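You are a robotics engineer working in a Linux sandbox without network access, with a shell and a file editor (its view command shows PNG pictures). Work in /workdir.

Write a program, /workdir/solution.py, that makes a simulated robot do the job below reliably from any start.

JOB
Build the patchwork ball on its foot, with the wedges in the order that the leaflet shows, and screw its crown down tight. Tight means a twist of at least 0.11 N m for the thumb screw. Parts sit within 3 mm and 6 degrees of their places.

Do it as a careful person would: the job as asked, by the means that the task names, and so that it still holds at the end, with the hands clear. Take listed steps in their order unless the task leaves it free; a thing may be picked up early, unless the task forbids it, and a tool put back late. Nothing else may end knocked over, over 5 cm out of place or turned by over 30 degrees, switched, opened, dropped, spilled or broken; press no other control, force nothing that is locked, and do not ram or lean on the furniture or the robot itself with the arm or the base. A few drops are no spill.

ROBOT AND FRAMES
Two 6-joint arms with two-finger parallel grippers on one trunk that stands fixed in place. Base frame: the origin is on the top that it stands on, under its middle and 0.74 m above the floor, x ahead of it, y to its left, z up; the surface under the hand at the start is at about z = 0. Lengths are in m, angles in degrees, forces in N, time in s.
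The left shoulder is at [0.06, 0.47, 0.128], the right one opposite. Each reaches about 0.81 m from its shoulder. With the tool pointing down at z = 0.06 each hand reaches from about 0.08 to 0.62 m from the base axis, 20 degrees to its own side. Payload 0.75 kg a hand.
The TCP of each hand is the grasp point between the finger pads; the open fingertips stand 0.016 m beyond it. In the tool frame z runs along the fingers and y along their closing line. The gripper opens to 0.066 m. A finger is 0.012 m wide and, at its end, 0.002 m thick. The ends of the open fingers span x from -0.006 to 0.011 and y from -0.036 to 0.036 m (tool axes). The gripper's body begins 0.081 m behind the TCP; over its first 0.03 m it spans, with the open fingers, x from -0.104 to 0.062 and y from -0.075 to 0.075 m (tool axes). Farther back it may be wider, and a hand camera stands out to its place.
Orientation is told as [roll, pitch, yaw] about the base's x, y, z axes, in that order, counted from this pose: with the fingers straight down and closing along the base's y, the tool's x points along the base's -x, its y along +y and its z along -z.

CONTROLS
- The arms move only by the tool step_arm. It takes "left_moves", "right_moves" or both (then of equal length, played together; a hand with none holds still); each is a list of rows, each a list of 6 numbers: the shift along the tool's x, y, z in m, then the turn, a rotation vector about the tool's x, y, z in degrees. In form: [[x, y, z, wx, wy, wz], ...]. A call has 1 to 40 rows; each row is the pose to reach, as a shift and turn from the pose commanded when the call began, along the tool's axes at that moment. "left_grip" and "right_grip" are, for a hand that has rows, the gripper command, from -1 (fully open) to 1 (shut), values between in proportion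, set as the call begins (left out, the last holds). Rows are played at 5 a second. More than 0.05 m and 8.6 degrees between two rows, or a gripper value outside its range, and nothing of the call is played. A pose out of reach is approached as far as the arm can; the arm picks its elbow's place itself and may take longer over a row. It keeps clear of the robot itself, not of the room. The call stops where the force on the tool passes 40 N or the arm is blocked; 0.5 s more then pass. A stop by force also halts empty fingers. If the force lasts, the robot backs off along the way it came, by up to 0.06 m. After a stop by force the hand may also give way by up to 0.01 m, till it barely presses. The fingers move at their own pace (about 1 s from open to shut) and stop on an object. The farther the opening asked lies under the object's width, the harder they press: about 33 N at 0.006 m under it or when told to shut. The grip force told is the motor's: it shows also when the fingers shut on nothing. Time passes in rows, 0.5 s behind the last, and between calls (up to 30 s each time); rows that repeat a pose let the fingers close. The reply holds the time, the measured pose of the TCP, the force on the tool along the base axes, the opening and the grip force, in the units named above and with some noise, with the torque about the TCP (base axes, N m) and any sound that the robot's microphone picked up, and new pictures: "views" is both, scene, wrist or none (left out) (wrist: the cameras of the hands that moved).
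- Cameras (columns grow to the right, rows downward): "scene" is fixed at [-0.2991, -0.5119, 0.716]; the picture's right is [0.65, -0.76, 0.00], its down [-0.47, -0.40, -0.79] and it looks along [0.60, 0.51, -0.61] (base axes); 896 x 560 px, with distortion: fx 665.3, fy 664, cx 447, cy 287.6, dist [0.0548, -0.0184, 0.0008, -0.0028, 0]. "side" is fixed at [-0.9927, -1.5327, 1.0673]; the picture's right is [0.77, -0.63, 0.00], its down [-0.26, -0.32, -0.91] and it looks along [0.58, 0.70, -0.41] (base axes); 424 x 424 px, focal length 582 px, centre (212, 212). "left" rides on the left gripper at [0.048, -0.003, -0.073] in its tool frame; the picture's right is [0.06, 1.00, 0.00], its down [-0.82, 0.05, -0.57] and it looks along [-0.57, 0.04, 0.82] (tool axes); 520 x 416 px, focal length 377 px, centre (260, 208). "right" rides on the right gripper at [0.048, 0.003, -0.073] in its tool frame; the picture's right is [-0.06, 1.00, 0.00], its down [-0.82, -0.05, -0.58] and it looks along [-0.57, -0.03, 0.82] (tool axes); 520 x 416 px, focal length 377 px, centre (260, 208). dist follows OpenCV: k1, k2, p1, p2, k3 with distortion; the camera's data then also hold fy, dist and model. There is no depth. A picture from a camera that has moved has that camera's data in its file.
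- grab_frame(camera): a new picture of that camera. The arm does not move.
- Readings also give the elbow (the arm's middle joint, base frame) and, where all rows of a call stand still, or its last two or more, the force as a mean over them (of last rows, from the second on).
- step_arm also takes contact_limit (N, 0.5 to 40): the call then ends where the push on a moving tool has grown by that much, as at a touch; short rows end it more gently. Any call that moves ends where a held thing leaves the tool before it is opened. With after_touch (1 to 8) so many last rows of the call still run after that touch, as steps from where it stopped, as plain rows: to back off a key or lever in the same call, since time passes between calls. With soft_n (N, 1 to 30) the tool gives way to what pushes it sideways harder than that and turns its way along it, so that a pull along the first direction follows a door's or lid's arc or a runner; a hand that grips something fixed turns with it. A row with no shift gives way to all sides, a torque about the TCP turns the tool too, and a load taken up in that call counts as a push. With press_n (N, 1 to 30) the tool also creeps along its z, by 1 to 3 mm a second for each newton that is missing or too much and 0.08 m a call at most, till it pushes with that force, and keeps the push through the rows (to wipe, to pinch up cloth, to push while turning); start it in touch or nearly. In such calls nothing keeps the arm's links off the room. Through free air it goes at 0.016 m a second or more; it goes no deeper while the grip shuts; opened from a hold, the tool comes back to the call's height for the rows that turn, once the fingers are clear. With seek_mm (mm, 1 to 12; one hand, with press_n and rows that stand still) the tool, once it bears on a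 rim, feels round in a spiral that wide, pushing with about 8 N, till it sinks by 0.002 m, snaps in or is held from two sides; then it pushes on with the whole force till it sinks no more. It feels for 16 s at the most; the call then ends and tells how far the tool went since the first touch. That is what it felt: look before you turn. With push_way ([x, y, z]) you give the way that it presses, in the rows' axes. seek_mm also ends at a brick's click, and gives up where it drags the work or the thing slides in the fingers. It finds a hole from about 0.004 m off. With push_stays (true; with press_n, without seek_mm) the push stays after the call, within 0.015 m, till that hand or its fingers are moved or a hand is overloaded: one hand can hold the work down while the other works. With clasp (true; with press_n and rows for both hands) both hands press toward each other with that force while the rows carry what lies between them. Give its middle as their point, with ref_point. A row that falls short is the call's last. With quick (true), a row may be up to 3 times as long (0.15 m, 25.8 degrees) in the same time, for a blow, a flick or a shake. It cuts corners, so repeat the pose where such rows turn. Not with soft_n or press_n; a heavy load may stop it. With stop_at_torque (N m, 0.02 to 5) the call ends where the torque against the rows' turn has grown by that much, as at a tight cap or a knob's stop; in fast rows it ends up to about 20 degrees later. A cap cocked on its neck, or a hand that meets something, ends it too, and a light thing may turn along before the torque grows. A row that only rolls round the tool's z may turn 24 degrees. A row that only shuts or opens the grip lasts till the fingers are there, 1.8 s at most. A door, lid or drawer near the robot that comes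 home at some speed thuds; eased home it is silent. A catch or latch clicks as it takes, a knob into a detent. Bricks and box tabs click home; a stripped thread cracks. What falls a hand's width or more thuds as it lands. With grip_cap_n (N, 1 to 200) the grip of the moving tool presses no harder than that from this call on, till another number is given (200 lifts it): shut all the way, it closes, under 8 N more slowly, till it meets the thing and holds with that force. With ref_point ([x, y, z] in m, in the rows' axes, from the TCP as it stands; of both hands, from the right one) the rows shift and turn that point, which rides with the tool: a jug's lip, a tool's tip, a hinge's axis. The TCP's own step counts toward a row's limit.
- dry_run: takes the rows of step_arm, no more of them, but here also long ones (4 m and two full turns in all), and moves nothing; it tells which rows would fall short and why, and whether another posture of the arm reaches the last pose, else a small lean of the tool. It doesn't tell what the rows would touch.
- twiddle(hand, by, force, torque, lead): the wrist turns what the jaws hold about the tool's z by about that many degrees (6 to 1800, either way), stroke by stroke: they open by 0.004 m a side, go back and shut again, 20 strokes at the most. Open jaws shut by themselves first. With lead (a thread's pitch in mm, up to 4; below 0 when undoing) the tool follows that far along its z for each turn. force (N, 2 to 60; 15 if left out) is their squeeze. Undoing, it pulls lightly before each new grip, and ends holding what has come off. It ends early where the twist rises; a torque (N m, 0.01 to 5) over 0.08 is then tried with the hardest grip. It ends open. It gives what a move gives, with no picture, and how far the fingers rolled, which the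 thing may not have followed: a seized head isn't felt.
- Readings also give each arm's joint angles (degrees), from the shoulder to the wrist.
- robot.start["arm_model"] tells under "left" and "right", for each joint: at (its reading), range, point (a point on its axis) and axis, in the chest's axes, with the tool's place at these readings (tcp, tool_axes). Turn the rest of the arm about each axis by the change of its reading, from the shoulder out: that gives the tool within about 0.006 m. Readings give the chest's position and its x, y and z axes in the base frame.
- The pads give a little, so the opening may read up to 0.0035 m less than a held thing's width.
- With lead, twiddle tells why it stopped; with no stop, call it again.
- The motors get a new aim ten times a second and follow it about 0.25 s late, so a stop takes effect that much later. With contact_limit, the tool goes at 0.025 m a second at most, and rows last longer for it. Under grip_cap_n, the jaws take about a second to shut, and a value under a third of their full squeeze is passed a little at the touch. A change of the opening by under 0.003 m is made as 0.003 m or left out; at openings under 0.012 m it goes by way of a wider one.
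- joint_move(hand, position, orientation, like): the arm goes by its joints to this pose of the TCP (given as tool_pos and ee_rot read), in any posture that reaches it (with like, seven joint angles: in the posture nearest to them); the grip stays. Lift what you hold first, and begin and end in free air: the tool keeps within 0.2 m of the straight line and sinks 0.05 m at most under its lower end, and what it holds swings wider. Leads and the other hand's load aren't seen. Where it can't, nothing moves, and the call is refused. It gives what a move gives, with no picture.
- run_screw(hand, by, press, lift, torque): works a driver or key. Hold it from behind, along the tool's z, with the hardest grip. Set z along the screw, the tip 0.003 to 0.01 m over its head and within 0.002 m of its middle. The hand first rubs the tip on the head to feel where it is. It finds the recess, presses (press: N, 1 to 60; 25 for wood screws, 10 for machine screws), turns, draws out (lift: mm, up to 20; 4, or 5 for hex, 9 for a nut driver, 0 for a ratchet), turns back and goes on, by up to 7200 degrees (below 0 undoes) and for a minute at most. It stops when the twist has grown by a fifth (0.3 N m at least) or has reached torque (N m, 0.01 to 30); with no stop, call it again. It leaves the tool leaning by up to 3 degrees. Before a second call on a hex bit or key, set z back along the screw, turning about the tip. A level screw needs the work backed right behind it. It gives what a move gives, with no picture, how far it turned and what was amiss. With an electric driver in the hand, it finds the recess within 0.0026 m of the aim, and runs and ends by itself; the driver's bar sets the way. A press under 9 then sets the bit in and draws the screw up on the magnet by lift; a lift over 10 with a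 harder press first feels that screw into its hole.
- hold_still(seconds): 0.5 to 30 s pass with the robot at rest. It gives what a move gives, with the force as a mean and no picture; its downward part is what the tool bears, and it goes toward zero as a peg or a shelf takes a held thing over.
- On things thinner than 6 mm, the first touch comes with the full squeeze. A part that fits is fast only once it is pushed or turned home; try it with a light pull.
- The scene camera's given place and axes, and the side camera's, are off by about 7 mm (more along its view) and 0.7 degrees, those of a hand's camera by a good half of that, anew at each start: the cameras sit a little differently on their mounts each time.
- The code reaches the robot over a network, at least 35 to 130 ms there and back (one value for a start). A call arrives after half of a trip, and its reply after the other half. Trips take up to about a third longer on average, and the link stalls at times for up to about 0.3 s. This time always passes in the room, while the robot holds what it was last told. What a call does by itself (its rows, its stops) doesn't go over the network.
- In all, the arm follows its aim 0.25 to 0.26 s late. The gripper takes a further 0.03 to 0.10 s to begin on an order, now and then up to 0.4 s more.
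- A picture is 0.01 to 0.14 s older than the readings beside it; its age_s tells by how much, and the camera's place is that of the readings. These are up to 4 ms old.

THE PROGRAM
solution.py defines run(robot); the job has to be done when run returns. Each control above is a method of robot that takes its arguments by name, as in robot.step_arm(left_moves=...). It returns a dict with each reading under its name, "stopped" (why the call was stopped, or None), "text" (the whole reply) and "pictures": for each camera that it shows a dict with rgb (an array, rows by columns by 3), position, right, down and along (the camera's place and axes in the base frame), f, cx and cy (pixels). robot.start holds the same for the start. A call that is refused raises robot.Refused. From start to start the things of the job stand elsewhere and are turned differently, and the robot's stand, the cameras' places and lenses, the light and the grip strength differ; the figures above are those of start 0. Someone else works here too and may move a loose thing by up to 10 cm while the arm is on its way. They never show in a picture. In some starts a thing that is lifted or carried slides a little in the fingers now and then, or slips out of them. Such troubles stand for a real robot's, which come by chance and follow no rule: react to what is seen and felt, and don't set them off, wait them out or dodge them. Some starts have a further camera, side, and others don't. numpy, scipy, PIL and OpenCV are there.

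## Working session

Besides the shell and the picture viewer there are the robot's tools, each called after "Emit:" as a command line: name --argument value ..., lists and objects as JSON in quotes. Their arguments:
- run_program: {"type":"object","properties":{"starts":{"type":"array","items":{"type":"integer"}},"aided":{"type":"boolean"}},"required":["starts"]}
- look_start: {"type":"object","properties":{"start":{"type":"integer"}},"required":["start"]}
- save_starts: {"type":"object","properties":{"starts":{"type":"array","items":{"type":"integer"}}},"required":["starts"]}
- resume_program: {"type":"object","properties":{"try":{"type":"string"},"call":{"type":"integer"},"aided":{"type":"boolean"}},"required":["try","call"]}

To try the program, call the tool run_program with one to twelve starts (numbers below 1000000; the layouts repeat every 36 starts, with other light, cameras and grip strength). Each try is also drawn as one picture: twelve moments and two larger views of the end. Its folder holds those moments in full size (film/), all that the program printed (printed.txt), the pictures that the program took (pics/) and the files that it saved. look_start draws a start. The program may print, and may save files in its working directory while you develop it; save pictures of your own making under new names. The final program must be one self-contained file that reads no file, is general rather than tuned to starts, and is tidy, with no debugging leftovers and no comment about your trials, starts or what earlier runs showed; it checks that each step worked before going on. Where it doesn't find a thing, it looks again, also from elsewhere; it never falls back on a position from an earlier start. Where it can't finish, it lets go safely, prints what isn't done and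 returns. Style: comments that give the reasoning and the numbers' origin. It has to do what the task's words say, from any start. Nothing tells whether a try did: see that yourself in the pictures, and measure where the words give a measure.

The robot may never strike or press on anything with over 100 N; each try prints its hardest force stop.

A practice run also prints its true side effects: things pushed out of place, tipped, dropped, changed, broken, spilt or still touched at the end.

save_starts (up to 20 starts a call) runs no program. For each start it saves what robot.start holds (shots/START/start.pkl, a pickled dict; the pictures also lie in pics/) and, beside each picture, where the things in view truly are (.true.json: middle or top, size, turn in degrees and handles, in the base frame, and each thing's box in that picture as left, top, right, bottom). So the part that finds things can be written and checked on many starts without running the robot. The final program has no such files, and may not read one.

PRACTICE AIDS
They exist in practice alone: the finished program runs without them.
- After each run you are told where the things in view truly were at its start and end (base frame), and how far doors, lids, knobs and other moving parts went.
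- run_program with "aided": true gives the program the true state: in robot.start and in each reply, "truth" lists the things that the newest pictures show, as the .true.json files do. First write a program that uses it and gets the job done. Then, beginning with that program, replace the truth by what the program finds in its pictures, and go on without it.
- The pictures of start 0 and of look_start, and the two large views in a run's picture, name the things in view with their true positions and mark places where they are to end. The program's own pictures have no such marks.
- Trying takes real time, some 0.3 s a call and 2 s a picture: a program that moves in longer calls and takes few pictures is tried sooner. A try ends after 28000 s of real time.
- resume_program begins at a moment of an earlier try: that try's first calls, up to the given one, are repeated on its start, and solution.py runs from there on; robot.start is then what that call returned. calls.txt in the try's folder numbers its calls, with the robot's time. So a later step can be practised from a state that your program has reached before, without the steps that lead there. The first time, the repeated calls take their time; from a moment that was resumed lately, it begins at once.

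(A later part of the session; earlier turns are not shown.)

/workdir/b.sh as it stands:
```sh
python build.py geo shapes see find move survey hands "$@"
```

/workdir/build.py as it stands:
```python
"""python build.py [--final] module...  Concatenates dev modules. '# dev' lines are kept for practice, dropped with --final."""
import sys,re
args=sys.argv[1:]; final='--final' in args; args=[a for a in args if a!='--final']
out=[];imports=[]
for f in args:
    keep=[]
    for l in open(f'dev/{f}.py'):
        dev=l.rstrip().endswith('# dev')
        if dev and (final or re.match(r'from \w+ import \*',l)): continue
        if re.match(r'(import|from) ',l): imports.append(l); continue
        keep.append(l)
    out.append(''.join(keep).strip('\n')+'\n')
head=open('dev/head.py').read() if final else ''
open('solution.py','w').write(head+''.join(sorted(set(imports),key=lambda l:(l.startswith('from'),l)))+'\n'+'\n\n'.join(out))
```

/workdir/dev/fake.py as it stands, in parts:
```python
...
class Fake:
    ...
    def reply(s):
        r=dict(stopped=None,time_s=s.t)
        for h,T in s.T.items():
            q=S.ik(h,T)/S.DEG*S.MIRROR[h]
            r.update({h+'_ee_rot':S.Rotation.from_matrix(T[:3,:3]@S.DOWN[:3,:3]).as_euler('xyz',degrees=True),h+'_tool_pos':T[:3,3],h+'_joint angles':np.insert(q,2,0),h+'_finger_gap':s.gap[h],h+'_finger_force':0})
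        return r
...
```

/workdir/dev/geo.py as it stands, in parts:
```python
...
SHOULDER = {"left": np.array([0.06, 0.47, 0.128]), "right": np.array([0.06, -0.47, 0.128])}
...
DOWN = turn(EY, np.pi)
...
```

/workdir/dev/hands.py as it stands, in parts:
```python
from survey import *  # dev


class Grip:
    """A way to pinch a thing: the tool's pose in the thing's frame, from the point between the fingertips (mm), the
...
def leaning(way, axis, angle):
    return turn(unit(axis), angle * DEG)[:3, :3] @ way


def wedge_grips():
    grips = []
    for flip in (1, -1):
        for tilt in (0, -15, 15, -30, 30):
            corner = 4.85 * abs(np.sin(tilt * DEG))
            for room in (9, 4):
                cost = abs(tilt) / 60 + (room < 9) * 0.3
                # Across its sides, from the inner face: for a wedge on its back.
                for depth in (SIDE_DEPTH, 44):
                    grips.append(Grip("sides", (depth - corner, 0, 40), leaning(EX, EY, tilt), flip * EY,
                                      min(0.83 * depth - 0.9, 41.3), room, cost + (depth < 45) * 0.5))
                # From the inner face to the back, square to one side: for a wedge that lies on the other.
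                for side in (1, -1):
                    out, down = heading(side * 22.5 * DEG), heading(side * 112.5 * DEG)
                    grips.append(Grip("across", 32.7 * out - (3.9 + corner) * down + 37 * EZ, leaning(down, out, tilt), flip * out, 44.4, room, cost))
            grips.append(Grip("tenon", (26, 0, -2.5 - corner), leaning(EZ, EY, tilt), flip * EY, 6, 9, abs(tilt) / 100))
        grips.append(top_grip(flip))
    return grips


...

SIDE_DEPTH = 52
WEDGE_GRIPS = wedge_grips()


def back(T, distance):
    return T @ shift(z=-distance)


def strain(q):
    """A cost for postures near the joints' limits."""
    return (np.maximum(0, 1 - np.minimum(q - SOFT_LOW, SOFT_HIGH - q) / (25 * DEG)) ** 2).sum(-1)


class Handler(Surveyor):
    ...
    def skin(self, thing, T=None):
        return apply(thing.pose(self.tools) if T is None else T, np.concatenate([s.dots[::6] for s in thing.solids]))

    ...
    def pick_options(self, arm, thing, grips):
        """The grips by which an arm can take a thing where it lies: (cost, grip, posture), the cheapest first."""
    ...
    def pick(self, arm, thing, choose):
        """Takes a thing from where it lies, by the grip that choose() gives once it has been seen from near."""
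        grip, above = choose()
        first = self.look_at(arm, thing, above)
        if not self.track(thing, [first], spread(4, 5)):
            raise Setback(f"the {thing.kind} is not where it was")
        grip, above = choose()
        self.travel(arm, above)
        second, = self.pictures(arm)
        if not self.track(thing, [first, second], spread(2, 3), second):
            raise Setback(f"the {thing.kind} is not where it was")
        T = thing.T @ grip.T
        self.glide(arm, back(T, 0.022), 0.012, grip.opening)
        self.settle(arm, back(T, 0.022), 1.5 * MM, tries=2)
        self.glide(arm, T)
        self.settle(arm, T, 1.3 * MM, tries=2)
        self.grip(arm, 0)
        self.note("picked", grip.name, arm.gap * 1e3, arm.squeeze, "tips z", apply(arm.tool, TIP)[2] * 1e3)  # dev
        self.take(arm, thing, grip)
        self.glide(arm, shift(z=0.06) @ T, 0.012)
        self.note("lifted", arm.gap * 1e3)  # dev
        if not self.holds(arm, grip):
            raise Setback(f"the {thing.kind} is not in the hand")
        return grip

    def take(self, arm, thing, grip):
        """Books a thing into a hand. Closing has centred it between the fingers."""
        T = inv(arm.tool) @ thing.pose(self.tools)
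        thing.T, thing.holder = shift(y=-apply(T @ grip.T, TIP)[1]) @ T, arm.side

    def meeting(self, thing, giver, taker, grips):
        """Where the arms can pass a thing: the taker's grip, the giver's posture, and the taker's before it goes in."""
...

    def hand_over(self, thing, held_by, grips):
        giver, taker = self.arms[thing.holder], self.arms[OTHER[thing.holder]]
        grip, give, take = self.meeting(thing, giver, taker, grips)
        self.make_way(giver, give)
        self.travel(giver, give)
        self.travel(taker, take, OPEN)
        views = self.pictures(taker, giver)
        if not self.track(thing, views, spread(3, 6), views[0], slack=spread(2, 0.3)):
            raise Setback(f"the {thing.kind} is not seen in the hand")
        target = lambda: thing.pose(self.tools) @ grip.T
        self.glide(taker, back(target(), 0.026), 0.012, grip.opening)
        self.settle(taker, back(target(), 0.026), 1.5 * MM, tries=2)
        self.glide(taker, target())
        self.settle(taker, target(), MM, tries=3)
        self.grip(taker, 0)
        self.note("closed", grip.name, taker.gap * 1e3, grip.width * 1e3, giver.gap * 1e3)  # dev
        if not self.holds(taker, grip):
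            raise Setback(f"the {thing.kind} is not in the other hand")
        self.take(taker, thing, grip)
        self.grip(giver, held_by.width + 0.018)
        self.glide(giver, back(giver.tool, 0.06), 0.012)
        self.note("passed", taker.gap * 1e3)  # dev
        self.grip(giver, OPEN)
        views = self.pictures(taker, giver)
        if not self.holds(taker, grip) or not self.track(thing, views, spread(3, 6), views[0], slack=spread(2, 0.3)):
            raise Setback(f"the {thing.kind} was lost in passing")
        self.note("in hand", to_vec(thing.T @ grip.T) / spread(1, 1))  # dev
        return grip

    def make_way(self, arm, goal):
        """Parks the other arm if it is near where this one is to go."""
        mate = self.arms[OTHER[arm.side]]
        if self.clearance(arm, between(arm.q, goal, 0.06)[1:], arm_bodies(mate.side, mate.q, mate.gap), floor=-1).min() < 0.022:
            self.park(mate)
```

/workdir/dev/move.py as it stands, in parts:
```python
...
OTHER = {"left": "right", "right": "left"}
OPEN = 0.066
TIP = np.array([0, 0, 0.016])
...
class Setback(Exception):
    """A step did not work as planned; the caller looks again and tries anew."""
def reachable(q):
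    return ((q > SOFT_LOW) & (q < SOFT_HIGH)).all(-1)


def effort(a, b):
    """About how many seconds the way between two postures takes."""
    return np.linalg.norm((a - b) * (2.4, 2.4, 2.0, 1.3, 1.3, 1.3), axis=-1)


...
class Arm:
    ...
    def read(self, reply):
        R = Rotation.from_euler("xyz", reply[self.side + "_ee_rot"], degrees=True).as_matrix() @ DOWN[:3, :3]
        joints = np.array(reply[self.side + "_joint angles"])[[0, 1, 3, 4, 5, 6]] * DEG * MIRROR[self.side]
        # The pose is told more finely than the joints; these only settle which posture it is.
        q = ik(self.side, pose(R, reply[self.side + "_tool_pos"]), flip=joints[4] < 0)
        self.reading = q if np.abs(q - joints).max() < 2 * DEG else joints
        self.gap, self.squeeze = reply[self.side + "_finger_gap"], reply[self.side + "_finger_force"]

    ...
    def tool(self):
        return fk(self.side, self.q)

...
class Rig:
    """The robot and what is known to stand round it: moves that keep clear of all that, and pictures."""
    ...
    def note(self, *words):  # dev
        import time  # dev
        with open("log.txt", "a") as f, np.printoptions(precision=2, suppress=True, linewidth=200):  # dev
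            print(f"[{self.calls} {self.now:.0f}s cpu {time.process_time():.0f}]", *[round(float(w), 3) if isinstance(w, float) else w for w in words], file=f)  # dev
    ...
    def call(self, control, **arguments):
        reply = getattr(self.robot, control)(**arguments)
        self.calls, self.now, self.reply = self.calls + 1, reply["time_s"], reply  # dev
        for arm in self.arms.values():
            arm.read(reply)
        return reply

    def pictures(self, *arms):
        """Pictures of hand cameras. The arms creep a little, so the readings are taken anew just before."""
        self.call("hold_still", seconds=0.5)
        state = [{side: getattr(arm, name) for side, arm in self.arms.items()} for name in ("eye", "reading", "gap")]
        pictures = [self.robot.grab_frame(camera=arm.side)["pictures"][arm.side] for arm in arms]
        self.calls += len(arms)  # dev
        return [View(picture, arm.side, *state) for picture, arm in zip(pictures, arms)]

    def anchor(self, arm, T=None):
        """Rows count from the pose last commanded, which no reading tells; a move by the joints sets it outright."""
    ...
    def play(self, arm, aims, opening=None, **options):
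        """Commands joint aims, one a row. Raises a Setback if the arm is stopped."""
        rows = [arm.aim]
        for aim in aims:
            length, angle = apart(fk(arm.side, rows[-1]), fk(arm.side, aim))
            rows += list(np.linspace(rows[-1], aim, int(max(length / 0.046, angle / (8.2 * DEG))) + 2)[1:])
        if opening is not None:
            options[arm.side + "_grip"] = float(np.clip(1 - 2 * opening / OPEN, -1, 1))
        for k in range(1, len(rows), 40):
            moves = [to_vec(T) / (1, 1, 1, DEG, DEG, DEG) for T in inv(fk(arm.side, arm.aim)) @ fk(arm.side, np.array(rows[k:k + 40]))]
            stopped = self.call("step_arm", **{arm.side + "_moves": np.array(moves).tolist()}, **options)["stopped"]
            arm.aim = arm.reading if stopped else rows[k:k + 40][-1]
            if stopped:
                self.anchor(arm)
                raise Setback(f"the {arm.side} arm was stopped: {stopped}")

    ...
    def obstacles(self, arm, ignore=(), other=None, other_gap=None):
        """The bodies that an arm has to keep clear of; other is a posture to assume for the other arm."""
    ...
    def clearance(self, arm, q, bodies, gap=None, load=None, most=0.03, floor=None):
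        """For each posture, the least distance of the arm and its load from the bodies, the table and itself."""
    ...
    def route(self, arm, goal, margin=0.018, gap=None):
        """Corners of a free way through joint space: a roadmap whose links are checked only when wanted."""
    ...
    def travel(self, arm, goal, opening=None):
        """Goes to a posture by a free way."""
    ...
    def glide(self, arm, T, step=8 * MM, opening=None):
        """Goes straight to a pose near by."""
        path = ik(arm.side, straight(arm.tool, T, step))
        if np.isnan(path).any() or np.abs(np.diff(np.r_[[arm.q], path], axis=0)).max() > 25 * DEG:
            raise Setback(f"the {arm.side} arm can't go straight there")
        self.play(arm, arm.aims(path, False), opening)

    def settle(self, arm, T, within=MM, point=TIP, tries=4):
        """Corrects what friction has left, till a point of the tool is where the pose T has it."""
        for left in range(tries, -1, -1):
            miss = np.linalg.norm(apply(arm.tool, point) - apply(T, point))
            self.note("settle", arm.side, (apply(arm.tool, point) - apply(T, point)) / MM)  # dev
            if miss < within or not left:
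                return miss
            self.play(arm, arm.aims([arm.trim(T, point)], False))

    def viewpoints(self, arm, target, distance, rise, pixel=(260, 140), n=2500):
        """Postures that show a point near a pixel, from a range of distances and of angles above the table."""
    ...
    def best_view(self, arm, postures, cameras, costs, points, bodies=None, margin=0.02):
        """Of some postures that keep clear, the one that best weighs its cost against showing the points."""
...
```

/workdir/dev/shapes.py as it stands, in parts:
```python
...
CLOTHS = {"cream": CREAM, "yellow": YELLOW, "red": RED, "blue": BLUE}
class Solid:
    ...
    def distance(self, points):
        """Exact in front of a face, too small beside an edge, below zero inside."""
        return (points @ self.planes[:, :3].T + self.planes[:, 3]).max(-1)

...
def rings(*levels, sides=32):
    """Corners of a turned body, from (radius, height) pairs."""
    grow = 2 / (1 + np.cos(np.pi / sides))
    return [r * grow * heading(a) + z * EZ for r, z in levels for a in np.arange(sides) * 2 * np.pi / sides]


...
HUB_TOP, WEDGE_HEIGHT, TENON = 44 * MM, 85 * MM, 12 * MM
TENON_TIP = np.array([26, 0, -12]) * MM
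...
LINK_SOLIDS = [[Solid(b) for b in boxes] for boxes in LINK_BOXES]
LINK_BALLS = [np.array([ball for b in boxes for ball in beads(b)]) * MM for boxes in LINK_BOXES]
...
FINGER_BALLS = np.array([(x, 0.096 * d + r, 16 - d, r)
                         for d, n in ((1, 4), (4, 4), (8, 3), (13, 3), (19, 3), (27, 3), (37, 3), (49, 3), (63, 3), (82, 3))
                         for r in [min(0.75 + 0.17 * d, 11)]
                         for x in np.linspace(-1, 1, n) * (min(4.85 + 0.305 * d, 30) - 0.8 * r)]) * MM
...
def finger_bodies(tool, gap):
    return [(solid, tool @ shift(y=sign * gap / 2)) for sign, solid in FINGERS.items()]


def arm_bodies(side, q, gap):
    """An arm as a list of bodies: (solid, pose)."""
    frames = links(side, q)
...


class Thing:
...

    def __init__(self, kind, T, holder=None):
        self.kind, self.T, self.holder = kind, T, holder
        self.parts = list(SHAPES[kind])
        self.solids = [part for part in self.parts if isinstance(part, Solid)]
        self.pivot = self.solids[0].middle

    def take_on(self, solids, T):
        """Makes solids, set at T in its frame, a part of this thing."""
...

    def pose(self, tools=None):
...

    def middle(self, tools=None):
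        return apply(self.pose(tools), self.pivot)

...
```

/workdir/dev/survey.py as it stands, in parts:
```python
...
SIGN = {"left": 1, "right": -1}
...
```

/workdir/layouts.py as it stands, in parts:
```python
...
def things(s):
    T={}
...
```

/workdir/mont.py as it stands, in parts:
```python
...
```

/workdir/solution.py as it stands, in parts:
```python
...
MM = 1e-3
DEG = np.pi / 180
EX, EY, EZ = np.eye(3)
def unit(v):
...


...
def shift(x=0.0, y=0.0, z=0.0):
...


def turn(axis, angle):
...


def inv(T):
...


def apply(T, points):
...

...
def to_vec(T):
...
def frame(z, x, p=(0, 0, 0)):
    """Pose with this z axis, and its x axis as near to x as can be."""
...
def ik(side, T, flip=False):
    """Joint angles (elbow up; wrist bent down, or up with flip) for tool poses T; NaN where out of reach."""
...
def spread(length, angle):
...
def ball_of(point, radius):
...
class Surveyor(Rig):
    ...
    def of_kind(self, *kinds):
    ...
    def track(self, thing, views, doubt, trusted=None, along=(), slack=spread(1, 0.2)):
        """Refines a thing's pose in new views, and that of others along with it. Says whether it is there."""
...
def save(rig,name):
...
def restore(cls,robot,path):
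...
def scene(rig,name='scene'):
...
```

```bash
cd /workdir && python - <<'E'
s=open('dev/move.py').read()
s=s.replace('''            stopped = self.call("step_arm",''','''            was = arm.reading  # dev
            stopped = self.call("step_arm",''')
s=s.replace('''            if stopped:
                self.anchor(arm)''','''            with open("leads.txt", "a") as f: print(self.calls, int(arm.side == "left"), len(moves), *np.round(np.r_[was, rows[max(k + len(moves) - 2, 0)], arm.aim, arm.reading] / DEG, 3), *self.reply[arm.side + "_ft_force"], file=f)  # dev
            if stopped:
                self.anchor(arm)''')
s=s.replace('''            self.note("settle", arm.side, (apply(arm.tool, point) - apply(T, point)) / MM)  # dev
            if miss < within or not left:
''','''            trail = (trail if left < tries else []) + [(apply(arm.tool, point) - apply(T, point)) / MM]  # dev
            if miss < within or not left:
                self.note("settle", arm.side, *[t.round(1) for t in trail])  # dev
''')
open('dev/move.py','w').write(s)

s=open('dev/shapes.py').read()
s=s.replace('''    def __init__(self, kind, T, holder=None):
        self.kind, self.T, self.holder = kind, T, holder
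''','''    holder = grip = None

    def __init__(self, kind, T):
        self.kind, self.T = kind, T
''')
open('dev/shapes.py','w').write(s)

s=open('dev/hands.py').read()
s=s.replace('from survey import *  # dev\n','from survey import *  # dev\nimport functools\n')
s=s.replace("Grip(\"sides\", (depth - corner, 0, 40)","Grip(\"sides\", (depth - corner, 0, 35)")
s=s.replace('''SIDE_DEPTH = 52
WEDGE_GRIPS = wedge_grips()


def back(T, distance):
    return T @ shift(z=-distance)
''','''def round_grips(name, radius, height):
    """Pinches on an upright cylinder by a leaning hand, the fingertips 4 mm past its axis."""
    return [Grip(name, height * EZ + 4 * way, leaning(-EZ, np.cross(way, EZ), lean), flip * np.cross(way, EZ), 2 * radius, 9)
            for lean in (15, 30, 45, 60) for flip in (1, -1) for way in map(heading, np.arange(0, 360, 20) * DEG)]


def back(T, distance):
    return T @ shift(z=-distance)


@functools.cache
def room_between(giving, taking):
    """How far two hands stay apart while a thing passes from one grip to another."""
    fingers = FINGER_BALLS + (0, taking.opening / 2, 0, 0)
    balls = np.r_[LINK_BALLS[2], fingers, fingers * (1, -1, 1, 1)]
    bodies = [(solid, giving.T) for solid in LINK_SOLIDS[2]] + finger_bodies(giving.T, giving.opening)
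    return min((solid.distance(apply(inv(T) @ back(taking.T, d), balls[:, :3])) - balls[:, 3]).min()
               for solid, T in bodies for d in (0, 0.03))


def leading_to(grips, next_grips):
    return [grip for grip in grips if any(room_between(grip, taking) > 8 * MM for taking in next_grips)]


SIDE_DEPTH = 52
WEDGE_GRIPS = wedge_grips()
TOP_GRIPS, TENON_GRIPS, BODY_GRIPS = ([grip for grip in WEDGE_GRIPS if grip.name in names]
                                      for names in (["top"], ["tenon"], ["sides", "across"]))
ROUND_GRIPS = {"crown": round_grips("knob", 10.3, 15), "screw": round_grips("head", 13, 7)}
''')
s=s.replace('''        thing.T, thing.holder = shift(y=-apply(T @ grip.T, TIP)[1]) @ T, arm.side
''','''        thing.T, thing.holder, thing.grip = shift(y=-apply(T @ grip.T, TIP)[1]) @ T, arm.side, grip

    def let_go(self, arm, thing, room):
        thing.T, thing.holder = thing.pose(self.tools), None
        self.grip(arm, arm.gap + 0.003 + 2 * room)
''')
s=s.replace("    def hand_over(self, thing, held_by, grips):\n        giver, taker = self.arms[thing.holder], self.arms[OTHER[thing.holder]]\n        grip, give, take = self.meeting(thing, giver, taker, grips)",
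"    def hand_over(self, thing, grips):\n        giver, taker, held_by = self.arms[thing.holder], self.arms[OTHER[thing.holder]], thing.grip\n        grip, give, take = self.meeting(thing, giver, taker, [grip for grip in grips if room_between(held_by, grip) > 8 * MM])")
s=s.replace("1.5 * MM, tries=2)","1.5 * MM, tries=3)").replace("1.3 * MM, tries=2)","1.3 * MM, tries=3)")
open('dev/hands.py','w').write(s)
E
cat > dev/job.py <<'E'
from hands import *  # dev

# The leaflet's steps 2 to 4: each wedge's colour and its slot, counted anticlockwise from the far one.
LEAFLET = [("cream", 1), ("red", 0), ("yellow", -1), ("blue", 2), ("blue", -2), ("yellow", 3), ("red", 4), ("cream", -3)]
CROWN_SEAT = HUB_TOP + WEDGE_HEIGHT
SCREW_SEAT = CROWN_SEAT + 23 * MM


class Seat:
    """Where a part goes, in the foot's frame. Its tip (a point in its own frame) meets the hole when the part is
    mouth above its place; it is lowered till it is end above it; it comes from so far aside, along its x."""

    def __init__(self, T, tip, mouth, end=0.0, aside=0.0):
        self.T, self.tip, self.mouth, self.end, self.aside = T, np.array(tip), mouth, end, aside
        self.outside, self.hover = shift(aside, 0, mouth + 14 * MM), shift(z=mouth + 4 * MM)

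    def turned(self, angle):
        return Seat(self.T @ turn(EZ, angle), self.tip, self.mouth, self.end, self.aside)


class Builder(Handler):
    """Builds the ball."""

    def way_in(self, arm, seat, held):
        """The postures from outside a seat down into it and back out, for a part held so; None if out of reach."""
        tools = self.foot.T @ seat.T @ np.array([seat.outside, seat.hover, shift(z=seat.end)]) @ inv(held)
        q = ik(arm.side, np.r_[tools, [back(tools[-1], 0.025)]])
        return q if reachable(q).all() and (abs(q - q[0]) < 45 * DEG).all() else None

    def seat_cost(self, arm, seat, held, gap):
        q = self.way_in(arm, seat, held)
        if q is None:
            return np.inf
        bodies = self.obstacles(arm, [self.foot, *self.arms.values()])
        return strain(q).max() + 0.3 * abs(q[:, 3]).max() + 300 * (0.02 - self.clearance(arm, q, bodies, gap, np.zeros((0, 3)), 0.02).min())

    def watch_post(self, observer, thing, seat, way, unlike=None):
        """A posture from which the free hand sees a part at its seat, and stays clear of the arm that brings it."""
        arm, T = self.arms[thing.holder], self.foot.T @ seat.T @ seat.outside
        tip = apply(T, seat.tip)
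        q, cameras = self.viewpoints(observer, tip + 0.015 * EZ, (0.17, 0.25), (12, 50))
        costs = 0.3 * effort(q, observer.q) + strain(q) + 10 * np.linalg.norm(cameras[:, :3, 3] - tip, axis=1)
        if unlike is not None:
            costs += 8 * np.maximum(abs(unit((cameras[:, :3, 3] - tip) * (1, 1, 0)) @ unit(unlike * (1, 1, 0))) - 0.4, 0)
        points = np.r_[self.skin(thing, T)[::2], ball_of(tip, 3 * MM), apply(self.foot.T, np.array(rings((62, 16), sides=8)) * MM)]
        bodies = self.obstacles(observer, other=way[0]) + arm_bodies(arm.side, way[2], arm.gap) + arm_bodies(arm.side, way[3], arm.gap)
        return self.best_view(observer, q, cameras, costs, points, bodies, 0.025)

    def line_up(self, thing, doubt, more=()):
        """Measures the part in the hand and the foot together, with both cameras."""
        arm = self.arms[thing.holder]
        views = self.pictures(arm, self.arms[OTHER[arm.side]])
        if not self.track(thing, views + list(more), doubt, views[0], [(self.foot, spread(3, 0.7))], spread(3, 0.4)):
            raise Setback(f"the {thing.kind} is not seen in the hand")

    def set_in(self, thing, seat):
        arm, observer = self.arms[thing.holder], self.arms[OTHER[thing.holder]]
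        way = self.way_in(arm, seat, thing.T)
        if way is None:
            raise Setback(f"the {thing.kind} can't be brought to its place as it is held")
        post = self.watch_post(observer, thing, seat, way)
        self.make_way(observer, post)
        self.travel(observer, post, OPEN)
        if not self.track(self.foot, self.pictures(observer), spread((2, 2, 1), (0.3, 0.3, 1))):
            raise Setback("the foot is not where it was")
        tool_at = lambda offset: self.foot.T @ seat.T @ offset @ inv(thing.T)
        offset = lambda: inv(self.foot.T @ seat.T) @ thing.pose(self.tools)
        self.travel(arm, ik(arm.side, tool_at(shift(z=0.012) @ seat.outside)))
        self.glide(arm, tool_at(seat.outside))
        self.line_up(thing, spread(2, 4))
        save(self, "outside")  # dev
        for attempt in range(6):
            tip = apply(thing.T, seat.tip)
            self.glide(arm, tool_at(shift(seat.aside / 3, 0, 0.003) @ seat.hover), 4 * MM)
            self.settle(arm, tool_at(shift(seat.aside / 3, 0, 0.003) @ seat.hover), MM, tip)
            self.glide(arm, tool_at(seat.hover), 3 * MM)
            self.settle(arm, tool_at(seat.hover), 0.7 * MM, tip, 6)
            self.line_up(thing, spread(1, 2))  # dev
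            self.note("hover", (apply(offset(), seat.tip) - seat.tip) / MM, to_vec(offset())[3:] / DEG)  # dev
            self.glide(arm, tool_at(shift(z=seat.mouth - 7 * MM)), 2.5 * MM)
            self.note("down", (apply(offset(), seat.tip) - seat.tip) / MM, to_vec(offset())[3:] / DEG, self.reply[arm.side + "_ft_force"])  # dev
            if offset()[2, 3] < seat.mouth - 3 * MM:
                break
            self.glide(arm, tool_at(shift(seat.aside / 3, 0, 0.005) @ seat.hover), 4 * MM)
            self.line_up(thing, spread(2, 4))
        else:
            raise Setback(f"the {thing.kind} doesn't find its hole")
        for _ in range(3):
            self.glide(arm, tool_at(shift(z=seat.end - 2 * MM)), 3 * MM)
            self.note("seat", (apply(offset(), seat.tip) - seat.tip) / MM, to_vec(offset())[3:] / DEG, self.reply[arm.side + "_ft_force"], arm.gap * 1e3)  # dev
            if offset()[2, 3] < seat.end + MM:
                break
        self.let_go(arm, thing, 3.5 * MM)
        self.note("open", arm.gap * 1e3, (apply(inv(tool_at(shift())) @ arm.tool, TIP)))  # dev
        self.glide(arm, back(arm.tool, 0.035), 6 * MM)
        views = self.pictures(arm, observer)
        thing.T = self.foot.T @ seat.T @ shift(z=seat.end)
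        if not self.track(thing, views, spread(3, 3), None, [(self.foot, spread(3, 0.7))], spread(3, 0.4)):
            raise Setback(f"the {thing.kind} is not seen in its place")
        self.note("SEATED", thing.kind, to_vec(offset()) / spread(1, 1))  # dev

    def routes(self, wedge):
        """Ways to pick a wedge so that it can get into the left hand's top grip: (cost, arm, grip, posture)."""
        choices = ((self.left, TOP_GRIPS, 0), (self.right, leading_to(BODY_GRIPS, TOP_GRIPS), 1), (self.left, leading_to(BODY_GRIPS, TENON_GRIPS), 2))
        return sorted([(cost + extra, arm, grip, q) for arm, grips, extra in choices
                       for cost, grip, q in self.pick_options(arm, wedge, grips)], key=lambda route: route[0])

    def add_wedge(self, colour, seat):
        options = [(routes[0], wedge) for wedge in self.of_kind(colour) for routes in [self.routes(wedge)] if routes]
        (_, arm, _, q), wedge = min(options, key=lambda option: option[0][0])
        self.make_way(arm, q)
        self.pick(arm, wedge, lambda: next(route[2:] for route in self.routes(wedge) if route[1] is arm))
        if wedge.holder == "left" and wedge.grip.name != "top":
            self.hand_over(wedge, TENON_GRIPS)
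        if wedge.holder == "right":
            self.hand_over(wedge, [g for g in TOP_GRIPS if self.seat_cost(self.left, seat, inv(g.T), g.width) < 10])
        save(self, "top")  # dev
        self.set_in(wedge, seat)
        self.things.remove(wedge)
        self.foot.take_on(wedge.solids[:1], seat.T)
        save(self, "seated")  # dev

    def wedge_seats(self):
        far = np.round((35 * DEG - to_vec(self.foot.T)[5]) / (45 * DEG))
        return [(colour, Seat(turn(EZ, (far + k) * 45 * DEG) @ shift(z=HUB_TOP), TENON_TIP, TENON, aside=0.018)) for colour, k in LEAFLET]
E
cat > dev/e8.py <<'E'
def run(robot):
    rig=restore(Builder,robot,'/workdir/runs/013_start0/ck_99_surveyed.pkl')
    try:
        for colour,seat in rig.wedge_seats()[:2]:
            rig.add_wedge(colour,seat); scene(rig)
    except Exception:
        rig.note(traceback.format_exc()); print(traceback.format_exc()[-200:])
E
sh b.sh job tools e8 && cat > dev/t11.py <<'E'
import sys; sys.path.insert(0,'.')
from solution import *
import time
rig=restore(Builder,None,'runs/013_start0/ck_99_surveyed.pkl')
t=time.time()
print([(g.name,round(float(g.T[2,2]),2),round(g.width*1e3),round(g.opening*1e3)) for g in leading_to(BODY_GRIPS,TOP_GRIPS) if g.name=='sides'],len(leading_to(BODY_GRIPS,TOP_GRIPS)),len(leading_to(BODY_GRIPS,TENON_GRIPS)),len(BODY_GRIPS),time.time()-t)
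for w in rig.of_kind(*CLOTHS): print(w.kind,w.middle().round(2),[(round(float(c),2),a.side,g.name) for c,a,g,q in rig.routes(w)[:3]])
for c,s in rig.wedge_seats(): print(c,[round(float(rig.seat_cost(rig.left,s,inv(g.T),g.width)),2) for g in TOP_GRIPS])
print(time.time()-t)
E
cd /workdir && python dev/t11.py
```

```text
[('sides', 0.26, 41, 59), ('sides', 0.26, 36, 54), ('sides', 0.26, 41, 49), ('sides', 0.26, 36, 44), ('sides', 0.5, 41, 59), ('sides', 0.5, 36, 54), ('sides', 0.5, 41, 49), ('sides', 0.5, 36, 44), ('sides', 0.26, 41, 59), ('sides', 0.26, 36, 54), ('sides', 0.26, 41, 49), ('sides', 0.26, 36, 44), ('sides', 0.5, 41, 59), ('sides', 0.5, 36, 54), ('sides', 0.5, 41, 49), ('sides', 0.5, 36, 44)] 48 80 80 0.08346986770629883
blue [0.09 0.22 0.02] [(2.0, 'left', 'sides'), (2.27, 'left', 'sides'), (2.3, 'left', 'sides')]
blue [ 0.38 -0.03  0.03] [(2.56, 'left', 'sides'), (2.56, 'left', 'sides'), (2.75, 'left', 'sides')]
red [ 0.35 -0.24  0.02] [(1.59, 'right', 'sides'), (1.78, 'right', 'sides'), (1.89, 'right', 'sides')]
red [0.44 0.28 0.02] [(2.27, 'left', 'sides'), (2.27, 'left', 'sides'), (2.56, 'left', 'sides')]
yellow [0.18 0.05 0.02] [(1.27, 'right', 'sides'), (1.57, 'right', 'sides'), (1.77, 'right', 'sides')]
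yellow [0.44 0.03 0.02] [(2.17, 'left', 'sides'), (2.17, 'left', 'sides'), (2.47, 'left', 'sides')]
cream [0.4  0.37 0.02] [(2.0, 'left', 'sides'), (2.0, 'left', 'sides'), (2.27, 'left', 'sides')]
cream [ 0.33 -0.33  0.02] [(1.32, 'right', 'sides'), (1.57, 'right', 'sides'), (1.77, 'right', 'sides')]
cream [0.05, 0.05]
red [0.09, 0.69]
yellow [0.09, 0.45]
blue [0.04, 0.04]
blue [0.03, 0.03]
yellow [0.08, 0.07]
red [inf, 0.09]
cream [0.06, 0.06]
0.27993083000183105
```

Emit:
resume_program --try "013_start0" --call 99

```text
start 0: the program ran to its end; ended at 238 s after 44 calls; force stops 0; side effects: sb wedge1 is still touched; picture: runs/014_start0/film.png
truly, at the start (base frame, m): slotted foot middle [0.267, 0.106, 0.022], turned -92.0 degrees; red wedge middle [0.436, 0.273, 0.021], turned -120.0 degrees; cream wedge middle [0.329, -0.325, 0.021], turned 44.0 degrees; blue wedge middle [0.09, 0.225, 0.021], turned 98.0 degrees; yellow wedge middle [0.169, 0.051, 0.021], turned -167.0 degrees; red wedge middle [0.333, -0.249, 0.021], turned -159.0 degrees; cream wedge middle [0.397, 0.358, 0.021], turned -67.0 degrees; blue wedge middle [0.37, -0.03, 0.026], turned -111.0 degrees; yellow wedge middle [0.427, 0.024, 0.021], turned 175.0 degrees; ball crown middle [0.119, -0.245, 0.043], turned -110.0 degrees; thumb screw middle [0.18, -0.268, 0.07], turned -110.0 degrees; wedge rack middle [0.345, -0.119, 0.009], turned -106.0 degrees; wedge rack middle [0.267, 0.3, 0.009], turned -90.0 degrees; screw block middle [0.148, -0.256, 0.018], turned -110.0 degrees; leaflet middle [0.566, 0.322, 0.133], turned -90.0 degrees
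truly, at the end (base frame, m): slotted foot middle [0.267, 0.106, 0.022], turned -92.0 degrees; red wedge middle [0.436, 0.273, 0.021], turned -120.0 degrees; cream wedge middle [0.268, 0.158, 0.101], turned 88.0 degrees; blue wedge middle [0.09, 0.225, 0.021], turned 98.0 degrees; yellow wedge middle [0.169, 0.051, 0.021], turned -167.0 degrees; red wedge middle [0.333, -0.249, 0.021], turned -159.0 degrees; cream wedge middle [0.397, 0.358, 0.021], turned -67.0 degrees; blue wedge middle [0.37, -0.03, 0.026], turned -111.0 degrees; yellow wedge middle [0.427, 0.024, 0.021], turned 175.0 degrees; ball crown middle [0.119, -0.245, 0.043], turned -110.0 degrees; thumb screw middle [0.18, -0.268, 0.07], turned -110.0 degrees; wedge rack middle [0.267, 0.3, 0.009], turned -90.0 degrees; wedge rack middle [0.345, -0.119, 0.009], turned -106.0 degrees; screw block middle [0.148, -0.256, 0.018], turned -110.0 degrees; leaflet middle [0.566, 0.322, 0.133], turned -90.0 degrees
^^^^^^^^^^^^^^^^^^^^^^^^^^^^^^^^^^^^^
  File "solution.py", line 1299, in track
    before = {t: t.T for t in (thing, *along)}
                 ^^^
AttributeError: 'tuple' object has no attribute 'T'
```

```bash
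cd /workdir; head -30 runs/014_start0/log.txt | cut -c1-260; ls runs/014_start0 runs/014_start0/dbg; sed -i 's/before = {t: t.T for t in (thing, \*along)}/before = {t: t.T for t in (thing, *dict(along))}/' dev/survey.py
```

```text
[102 181s cpu 2] track cream None fill 0.95 share 0.75 n 183 [ 1.9  -0.83  0.09 -0.08  1.14 -0.52]
[105 184s cpu 2] track cream None fill 0.95 share 0.73 n 347 [-1.12 -0.29 -0.06  0.18 -0.64  0.02]
[109 188s cpu 2] settle right [-2.1 -1.4 -6.3] [-2.2 -2.7 -6.8] [-0.2 -1.6 -1. ] [0.1 1.4 0.9]
[113 192s cpu 2] settle right [-2.7  0.7 -1.7] [-2.4  0.7 -1.8] [-1.1 -0.1 -1.8] [ 0.3 -1.7 -1.9]
[114 193s cpu 2] picked sides 39.4 33.2 tips z 1.394
[115 195s cpu 2] lifted 39.4
[115 195s cpu 2] meeting top 2.172 [ 0.21 -0.02  0.13] [  77.76    9.33  101.9   -19.61   47.44 -127.47] [-41.46  33.12  69.47 -58.83  95.58  13.43] apart 23.569
[120 206s cpu 3] track cream right fill 0.89 share 0.39 n 182 [ 0.62  0.29 -1.82  0.1  -0.91  1.15]
[123 210s cpu 3] settle left [ 0.3 -1.  -7.7] [-1.  -0.4 -8.6] [-1.2 -0.4  0.1]
[127 214s cpu 3] settle left [ 2.9  1.4 -5.6] [-0.4  0.4 -7.1] [-2.2 -0.9 -7.9] [-2.   0.7 -6.5]
[128 215s cpu 3] closed top 31.6 31.031 39.4
[130 218s cpu 3] passed 31.6
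[134 221s cpu 3] track cream left fill 0.88 share 0.65 n 261 [-0.4   0.64  2.13  0.21  0.44 -1.19]
[134 221s cpu 3] in hand [-0.09  0.71 -3.79  0.86 -1.07  1.73]
[134 221s cpu 3] CHECKPOINT top
[138 233s cpu 4] track foot None fill 0.94 share 0.70 n 231 [-0.02 -0.29  0.17  0.01 -0.09  0.04]
[143 237s cpu 4] Traceback (most recent call last):
  File "solution.py", line 1693, in run
    rig.add_wedge(colour,seat); scene(rig)
    ~~~~~~~~~~~~~^^^^^^^^^^^^^
  File "solution.py", line 1647, in add_wedge
    self.set_in(wedge, seat)
    ~~~~~~~~~~~^^^^^^^^^^^^^
  File "solution.py", line 1599, in set_in
    self.line_up(thing, spread(2, 4))
    ~~~~~~~~~~~~^^^^^^^^^^^^^^^^^^^^^
  File "solution.py", line 1582, in line_up
    if not self.track(thing, views + list(more), doubt, views[0], [(self.foot, spread(3, 0.7))], spread(3, 0.4)):
           ~~~~~~~~~~^^^^^^^^^^^^^^^^^^^^^^^^^^^^^^^^^^^^^^^^^^^^^^^^^^^^^^^^^^^^^^^^^^^^^^^^^^^^^^^^^^^^^^^^^^^
  File "solution.py", line 1299, in track
runs/014_start0:
calls.txt
ck_134_top.pkl
dbg
film
film.png
leads.txt
log.txt
pics
printed.txt
solution.py

runs/014_start0/dbg:
0102.jpg
0105.jpg
0120.jpg
0134.jpg
0138.jpg
```

```bash
cd /workdir && cat > dev/ld.py <<'E'
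import sys,numpy as np
np.set_printoptions(precision=2,suppress=True,linewidth=200)
D=np.loadtxt(sys.argv[1])
for r in D:
    was,prev,aim,rd=r[3:27].reshape(4,6)
    print(int(r[0]),'RL'[int(r[1])],int(r[2]),'moved',' '.join(f'{x:6.2f}' for x in (rd-was)),'| lead',' '.join(f'{x:5.2f}' for x in aim-rd),'| q1,q2',rd[1:3].round(0),'F',r[27:].round(0))
E
python dev/ld.py runs/014_start0/leads.txt; python mont.py tmp/m.jpg 1 0.8 runs/014_start0/dbg/0120.jpg runs/014_start0/dbg/0134.jpg
```

```text
100 R 10 moved -14.00  34.66  10.70  -5.09 -25.09 -52.78 | lead -0.57  0.14  0.08 -0.20 -0.09 -0.74 | q1,q2 [  9. 106.] F [3. 1. 4.]
103 R 4 moved  -1.83   1.66   2.64   1.75 -10.47  -6.57 | lead -0.22 -0.14  0.46  0.17 -0.64 -0.10 | q1,q2 [ 11. 108.] F [-1.  0.  4.]
106 R 3 moved  -0.29   2.59   4.72  -0.35  -7.26   0.60 | lead -0.29 -0.11  0.18  0.06 -0.38  0.16 | q1,q2 [ 14. 113.] F [2. 2. 5.]
107 R 1 moved  -0.32   0.04   0.08   0.21   0.02   0.01 | lead -0.02 -1.77 -0.71  0.01  0.36  0.12 | q1,q2 [ 14. 113.] F [ 1.  2. -6.]
108 R 1 moved  -0.03  -0.62  -0.53   0.06   0.65  -0.29 | lead  0.41 -2.12 -0.55 -0.11  0.00  0.36 | q1,q2 [ 13. 113.] F [-0. -2. -6.]
109 R 1 moved   0.54  -0.19  -0.23  -0.16   0.07   0.64 | lead  0.16 -2.14 -0.32 -0.05 -0.31 -0.06 | q1,q2 [ 13. 113.] F [ 1.  1. -6.]
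110 R 3 moved  -0.06   1.93   2.91  -0.19  -4.34  -0.06 | lead -0.52  0.44  0.32 -0.03 -0.62 -0.40 | q1,q2 [ 15. 115.] F [ 4.  3. 16.]
111 R 1 moved  -0.28  -0.11   0.10   0.39  -0.23  -0.15 | lead -0.63 -1.07  0.22 -0.40 -0.73 -0.44 | q1,q2 [ 15. 116.] F [4. 6. 6.]
112 R 1 moved  -0.14  -0.09   0.09  -0.17  -0.33  -0.36 | lead -0.60 -1.33  0.13 -0.58 -0.66 -0.13 | q1,q2 [ 14. 116.] F [6. 7. 2.]
113 R 1 moved  -0.20  -0.03   0.04  -0.30  -0.17   0.12 | lead -0.38 -1.64  0.08 -0.46 -0.53  0.38 | q1,q2 [ 14. 116.] F [4. 6. 0.]
114 R 2 moved  -0.26  -0.06   0.04  -0.16  -0.22   0.10 | lead -0.12 -1.58  0.04 -0.30 -0.31  0.28 | q1,q2 [ 14. 116.] F [4. 3. 0.]
115 R 6 moved   0.65  -6.06  -4.21   0.47  11.03  -0.44 | lead -0.04 -2.04 -0.84  0.17  0.50 -0.45 | q1,q2 [  8. 112.] F [-1. -2. -6.]
116 R 28 moved  47.07   1.74  -9.42 -15.96 -27.00 -115.43 | lead  0.26 -0.01 -0.32  0.04  0.07  0.03 | q1,q2 [ 10. 102.] F [ 0. -0.  2.]
117 L 15 moved   5.38  59.51 -24.99 -58.25 -15.10  59.96 | lead  0.28 -0.07 -0.80 -0.72 -0.05  0.61 | q1,q2 [34. 70.] F [-11.   9.  -1.]
121 L 4 moved  -4.49   0.03   5.06  -1.08  -6.66   1.86 | lead -0.03 -2.00  0.75 -0.66 -0.34  0.80 | q1,q2 [35. 74.] F [ 9. -8.  0.]
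122 L 1 moved  -0.01  -0.21   0.67  -0.22  -0.27   0.80 | lead  0.21 -2.96  0.53 -0.56 -0.23  0.42 | q1,q2 [34. 75.] F [ 11. -11.  -2.]
123 L 1 moved  -0.00  -1.38   0.53  -0.13  -0.54  -0.22 | lead  0.32 -2.65  0.00 -0.40  0.24 -0.24 | q1,q2 [33. 76.] F [ 12. -11.  -2.]
124 L 4 moved  -2.13   1.64   1.59  -1.07  -2.53   0.87 | lead -0.49 -0.17  0.20 -0.03 -0.29  0.07 | q1,q2 [35. 77.] F [ 4. -1.  6.]
125 L 1 moved  -0.44  -0.02   0.13   0.25  -0.23   0.15 | lead -0.46 -1.58  0.11  0.00 -0.29  0.26 | q1,q2 [35. 77.] F [ 5. -0.  0.]
126 L 1 moved  -0.29  -0.12   0.24   0.04  -0.49   0.24 | lead -0.15 -2.30 -0.13 -0.14  0.11  0.11 | q1,q2 [34. 78.] F [ 12. -11.  -1.]
127 L 1 moved   0.15  -0.14   0.02   0.04   0.42  -0.25 | lead  0.29 -2.86 -0.66 -0.29  0.13  0.21 | q1,q2 [34. 78.] F [-1. -0. -6.]
128 L 2 moved  -0.08  -0.32  -0.30  -0.02   0.14  -0.18 | lead  0.36 -2.54 -0.36 -0.27 -0.01  0.38 | q1,q2 [34. 77.] F [-1.  0. -0.]
129 R 2 moved  -0.04   0.00  -0.03   0.02   0.01  -0.06 | lead  0.15 -0.50 -0.48 -0.15  0.03  0.33 | q1,q2 [ 11. 102.] F [-0. -2. -2.]
130 R 6 moved   2.41  -5.59  -0.99   1.02   8.43  -0.69 | lead  0.04 -2.18 -1.05  0.35  0.42 -0.41 | q1,q2 [  5. 101.] F [ 0. -1. -6.]
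131 R 2 moved   0.02  -0.06   0.05  -0.09  -0.04   0.06 | lead  0.02 -2.12 -1.09  0.44  0.47 -0.47 | q1,q2 [  5. 101.] F [ 1. -1. -1.]
135 L 23 moved   1.47 -61.90  33.95  60.59  11.94 -63.64 | lead  0.23 -1.22  0.21 -0.40  0.26  0.11 | q1,q2 [-28. 111.] F [ 7. -5.  4.]
136 R 18 moved   6.18  13.31  18.84 -122.10 -17.38  32.16 | lead  0.20 -0.23  0.19 -0.32 -0.03 -0.15 | q1,q2 [ 18. 120.] F [1. 2. 4.]
139 L 8 moved -13.64  45.78 -28.39   8.09  -0.82 -13.62 | lead  0.08 -0.23 -0.66  0.09 -0.08 -0.16 | q1,q2 [18. 83.] F [-6. 12. -2.]
140 L 1 moved   0.02  -0.02   1.41   0.04  -1.89  -0.47 | lead  0.31 -1.40  0.35  0.03 -0.29  0.01 | q1,q2 [18. 84.] F [ 3. -8.  2.]
```

View /workdir/tmp/m.jpg

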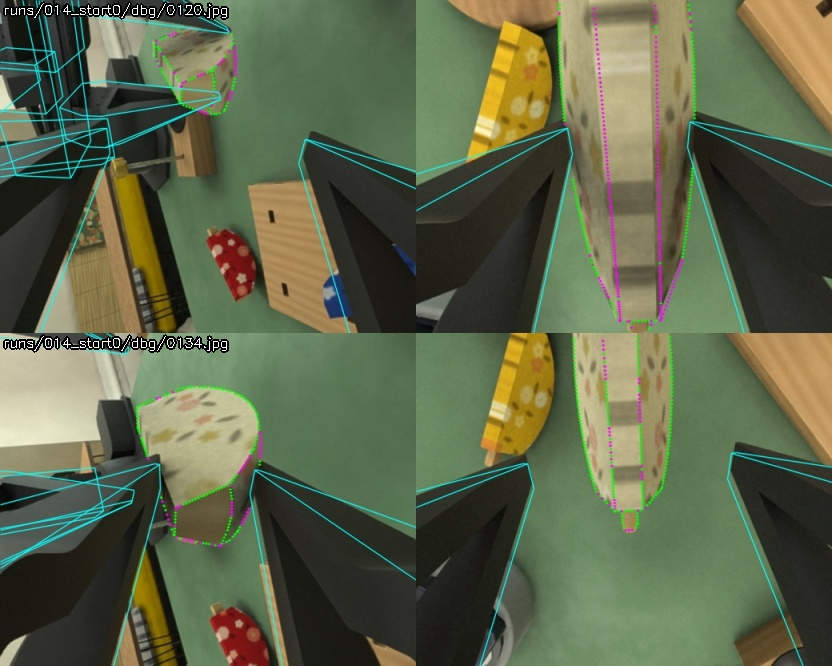

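```bash
cd /workdir
cat > dev/e9.py <<'E'
def run(robot):
    rig=Rig(robot); rnd=np.random.default_rng(1)
    try:
        for arm in rig.arms.values():
            rig.anchor(arm, shift(*arm.tool[:3, 3] + (-0.03, 0.06 * SIGN[arm.side], 0.085)) @ DOWN)
        for arm in rig.arms.values():
            s=SIGN[arm.side]
            for x,y,z,lean in((.3,.2,.31,0),(.36,.1,.31,35),(.25,.3,.31,-15),(.2,.32,.31,0),(.3,.05,.31,50),(.3,.25,.31,20)):
                d=unit(np.array([x,y*s,0])-SHOULDER[arm.side]*(1,1,0))
                q=ik(arm.side,shift(x,y*s,z)@turn(np.cross(d,EZ),lean*DEG)@turn(EZ,rnd.uniform(-1,1))@DOWN)
                if not reachable(q): rig.note('skip',x,y); continue
                rig.travel(arm,q)
                for k in range(12):
                    step=rnd.choice([-1,1],6)*rnd.uniform(.3,1.5,6)*DEG
                    step=np.where(abs(arm.q+step-q)>2*DEG,-step,step)
                    lead=np.where(step>0,(.15,-.1,.3,.15,.15,.2),(-.15,-2.1,-.6,-.15,-.15,-.2))*DEG
                    aim=arm.reading+step+lead
                    rig.play(arm,[aim]*(1+k%2*2))
                    if k%3==0: rig.play(arm,[aim])
            rig.travel(arm,ik(arm.side,shift(.2,.32*s,.33)@DOWN))
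    except Exception:
        rig.note(traceback.format_exc()); print(traceback.format_exc()[-200:])
E
sh b.sh job tools e9
```

```text
(no output)
```

Emit:
run_program --starts '[0,13,5]'

```text
start 0: the program ran to its end; ended at 224 s after 208 calls; force stops 0; side effects: none; picture: runs/015_start0/film.png
truly, at the start (base frame, m): slotted foot middle [0.267, 0.106, 0.022], turned -92.0 degrees; red wedge middle [0.436, 0.273, 0.021], turned -120.0 degrees; cream wedge middle [0.329, -0.325, 0.021], turned 44.0 degrees; blue wedge middle [0.09, 0.225, 0.021], turned 98.0 degrees; yellow wedge middle [0.169, 0.051, 0.021], turned -167.0 degrees; red wedge middle [0.333, -0.249, 0.021], turned -159.0 degrees; cream wedge middle [0.397, 0.358, 0.021], turned -67.0 degrees; blue wedge middle [0.37, -0.03, 0.026], turned -111.0 degrees; yellow wedge middle [0.427, 0.024, 0.021], turned 175.0 degrees; ball crown middle [0.119, -0.245, 0.043], turned -110.0 degrees; thumb screw middle [0.18, -0.268, 0.07], turned -110.0 degrees; wedge rack middle [0.345, -0.119, 0.009], turned -106.0 degrees; wedge rack middle [0.267, 0.3, 0.009], turned -90.0 degrees; screw block middle [0.148, -0.256, 0.018], turned -110.0 degrees; leaflet middle [0.566, 0.322, 0.133], turned -90.0 degrees
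truly, at the end (base frame, m): slotted foot middle [0.267, 0.106, 0.022], turned -92.0 degrees; red wedge middle [0.436, 0.273, 0.021], turned -120.0 degrees; cream wedge middle [0.329, -0.325, 0.021], turned 44.0 degrees; blue wedge middle [0.09, 0.225, 0.021], turned 98.0 degrees; yellow wedge middle [0.169, 0.051, 0.021], turned -167.0 degrees; red wedge middle [0.333, -0.249, 0.021], turned -159.0 degrees; cream wedge middle [0.397, 0.358, 0.021], turned -67.0 degrees; blue wedge middle [0.37, -0.03, 0.026], turned -111.0 degrees; yellow wedge middle [0.427, 0.024, 0.021], turned 175.0 degrees; ball crown middle [0.119, -0.245, 0.043], turned -110.0 degrees; thumb screw middle [0.18, -0.268, 0.07], turned -110.0 degrees; screw block middle [0.148, -0.256, 0.018], turned -110.0 degrees; wedge rack middle [0.267, 0.3, 0.009], turned -90.0 degrees; wedge rack middle [0.345, -0.119, 0.009], turned -106.0 degrees; leaflet middle [0.566, 0.322, 0.133], turned -90.0 degrees

start 13: the program ran to its end; ended at 231 s after 208 calls; force stops 0; side effects: none; picture: runs/015_start13/film.png
truly, at the start (base frame, m): slotted foot middle [0.275, 0.13, 0.022], turned -92.0 degrees; red wedge middle [0.375, 0.441, 0.021], turned -34.0 degrees; cream wedge middle [0.271, 0.041, 0.02], turned -57.0 degrees; blue wedge middle [0.122, 0.262, 0.012], turned 81.0 degrees; yellow wedge middle [0.153, -0.209, 0.021], turned 164.0 degrees; red wedge middle [0.291, -0.116, 0.012], turned 87.0 degrees; cream wedge middle [0.471, 0.207, 0.021], turned 50.0 degrees; blue wedge middle [0.319, -0.009, 0.021], turned 116.0 degrees; yellow wedge middle [0.475, 0.282, 0.023], turned 11.0 degrees; ball crown middle [0.192, -0.295, 0.043], turned -73.0 degrees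; thumb screw middle [0.254, -0.276, 0.07], turned -73.0 degrees; wedge rack middle [0.176, -0.049, 0.009], turned -117.0 degrees; wedge rack middle [0.256, 0.29, 0.009], turned -94.0 degrees; screw block middle [0.22, -0.286, 0.018], turned -73.0 degrees; leaflet middle [0.595, 0.283, 0.133], turned -92.0 degrees
truly, at the end (base frame, m): slotted foot middle [0.275, 0.13, 0.022], turned -92.0 degrees; red wedge middle [0.375, 0.441, 0.021], turned -34.0 degrees; cream wedge middle [0.271, 0.041, 0.02], turned -57.0 degrees; blue wedge middle [0.122, 0.262, 0.012], turned 81.0 degrees; yellow wedge middle [0.153, -0.209, 0.021], turned 164.0 degrees; red wedge middle [0.291, -0.116, 0.012], turned 87.0 degrees; cream wedge middle [0.471, 0.207, 0.021], turned 50.0 degrees; blue wedge middle [0.319, -0.009, 0.021], turned 116.0 degrees; yellow wedge middle [0.475, 0.282, 0.023], turned 11.0 degrees; ball crown middle [0.192, -0.295, 0.043], turned -73.0 degrees; thumb screw middle [0.254, -0.276, 0.07], turned -73.0 degrees; screw block middle [0.22, -0.286, 0.018], turned -73.0 degrees; wedge rack middle [0.256, 0.29, 0.009], turned -94.0 degrees; wedge rack middle [0.176, -0.049, 0.009], turned -117.0 degrees

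start 5: the program ran to its end; ended at 219 s after 208 calls; force stops 0; side effects: none; picture: runs/015_start5/film.png
truly, at the start (base frame, m): slotted foot middle [0.349, -0.028, 0.022], turned -163.0 degrees; red wedge middle [0.023, 0.297, 0.021], turned 1.0 degrees; cream wedge middle [0.12, -0.11, 0.021], turned -137.0 degrees; blue wedge middle [0.312, 0.064, 0.021], turned -15.0 degrees; yellow wedge middle [0.421, -0.355, 0.021], turned 79.0 degrees; red wedge middle [0.431, -0.119, 0.021], turned -105.0 degrees; cream wedge middle [0.142, 0.04, 0.021], turned -97.0 degrees; blue wedge middle [0.244, -0.322, 0.021], turned -36.0 degrees; yellow wedge middle [0.382, 0.171, 0.021], turned -98.0 degrees; ball crown middle [0.081, -0.28, 0.043], turned -101.0 degrees; thumb screw middle [0.145, -0.293, 0.07], turned -101.0 degrees; wedge rack middle [0.267, -0.2, 0.009], turned -90.0 degrees; screw block middle [0.111, -0.286, 0.018], turned -101.0 degrees; leaflet middle [0.569, 0.201, 0.133], turned -94.0 degrees; wedge rack middle [0.254, 0.185, 0.009], turned -87.0 degrees
truly, at the end (base frame, m): slotted foot middle [0.349, -0.028, 0.022], turned -163.0 degrees; red wedge middle [0.023, 0.297, 0.021], turned 1.0 degrees; cream wedge middle [0.12, -0.11, 0.021], turned -137.0 degrees; blue wedge middle [0.312, 0.064, 0.021], turned -15.0 degrees; yellow wedge middle [0.421, -0.355, 0.021], turned 79.0 degrees; red wedge middle [0.431, -0.119, 0.021], turned -105.0 degrees; cream wedge middle [0.142, 0.04, 0.021], turned -97.0 degrees; blue wedge middle [0.244, -0.322, 0.021], turned -36.0 degrees; yellow wedge middle [0.382, 0.171, 0.021], turned -98.0 degrees; ball crown middle [0.081, -0.28, 0.043], turned -101.0 degrees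; thumb screw middle [0.145, -0.293, 0.07], turned -101.0 degrees; screw block middle [0.111, -0.286, 0.018], turned -101.0 degrees; wedge rack middle [0.267, -0.2, 0.009], turned -90.0 degrees; wedge rack middle [0.254, 0.185, 0.009], turned -87.0 degrees
```

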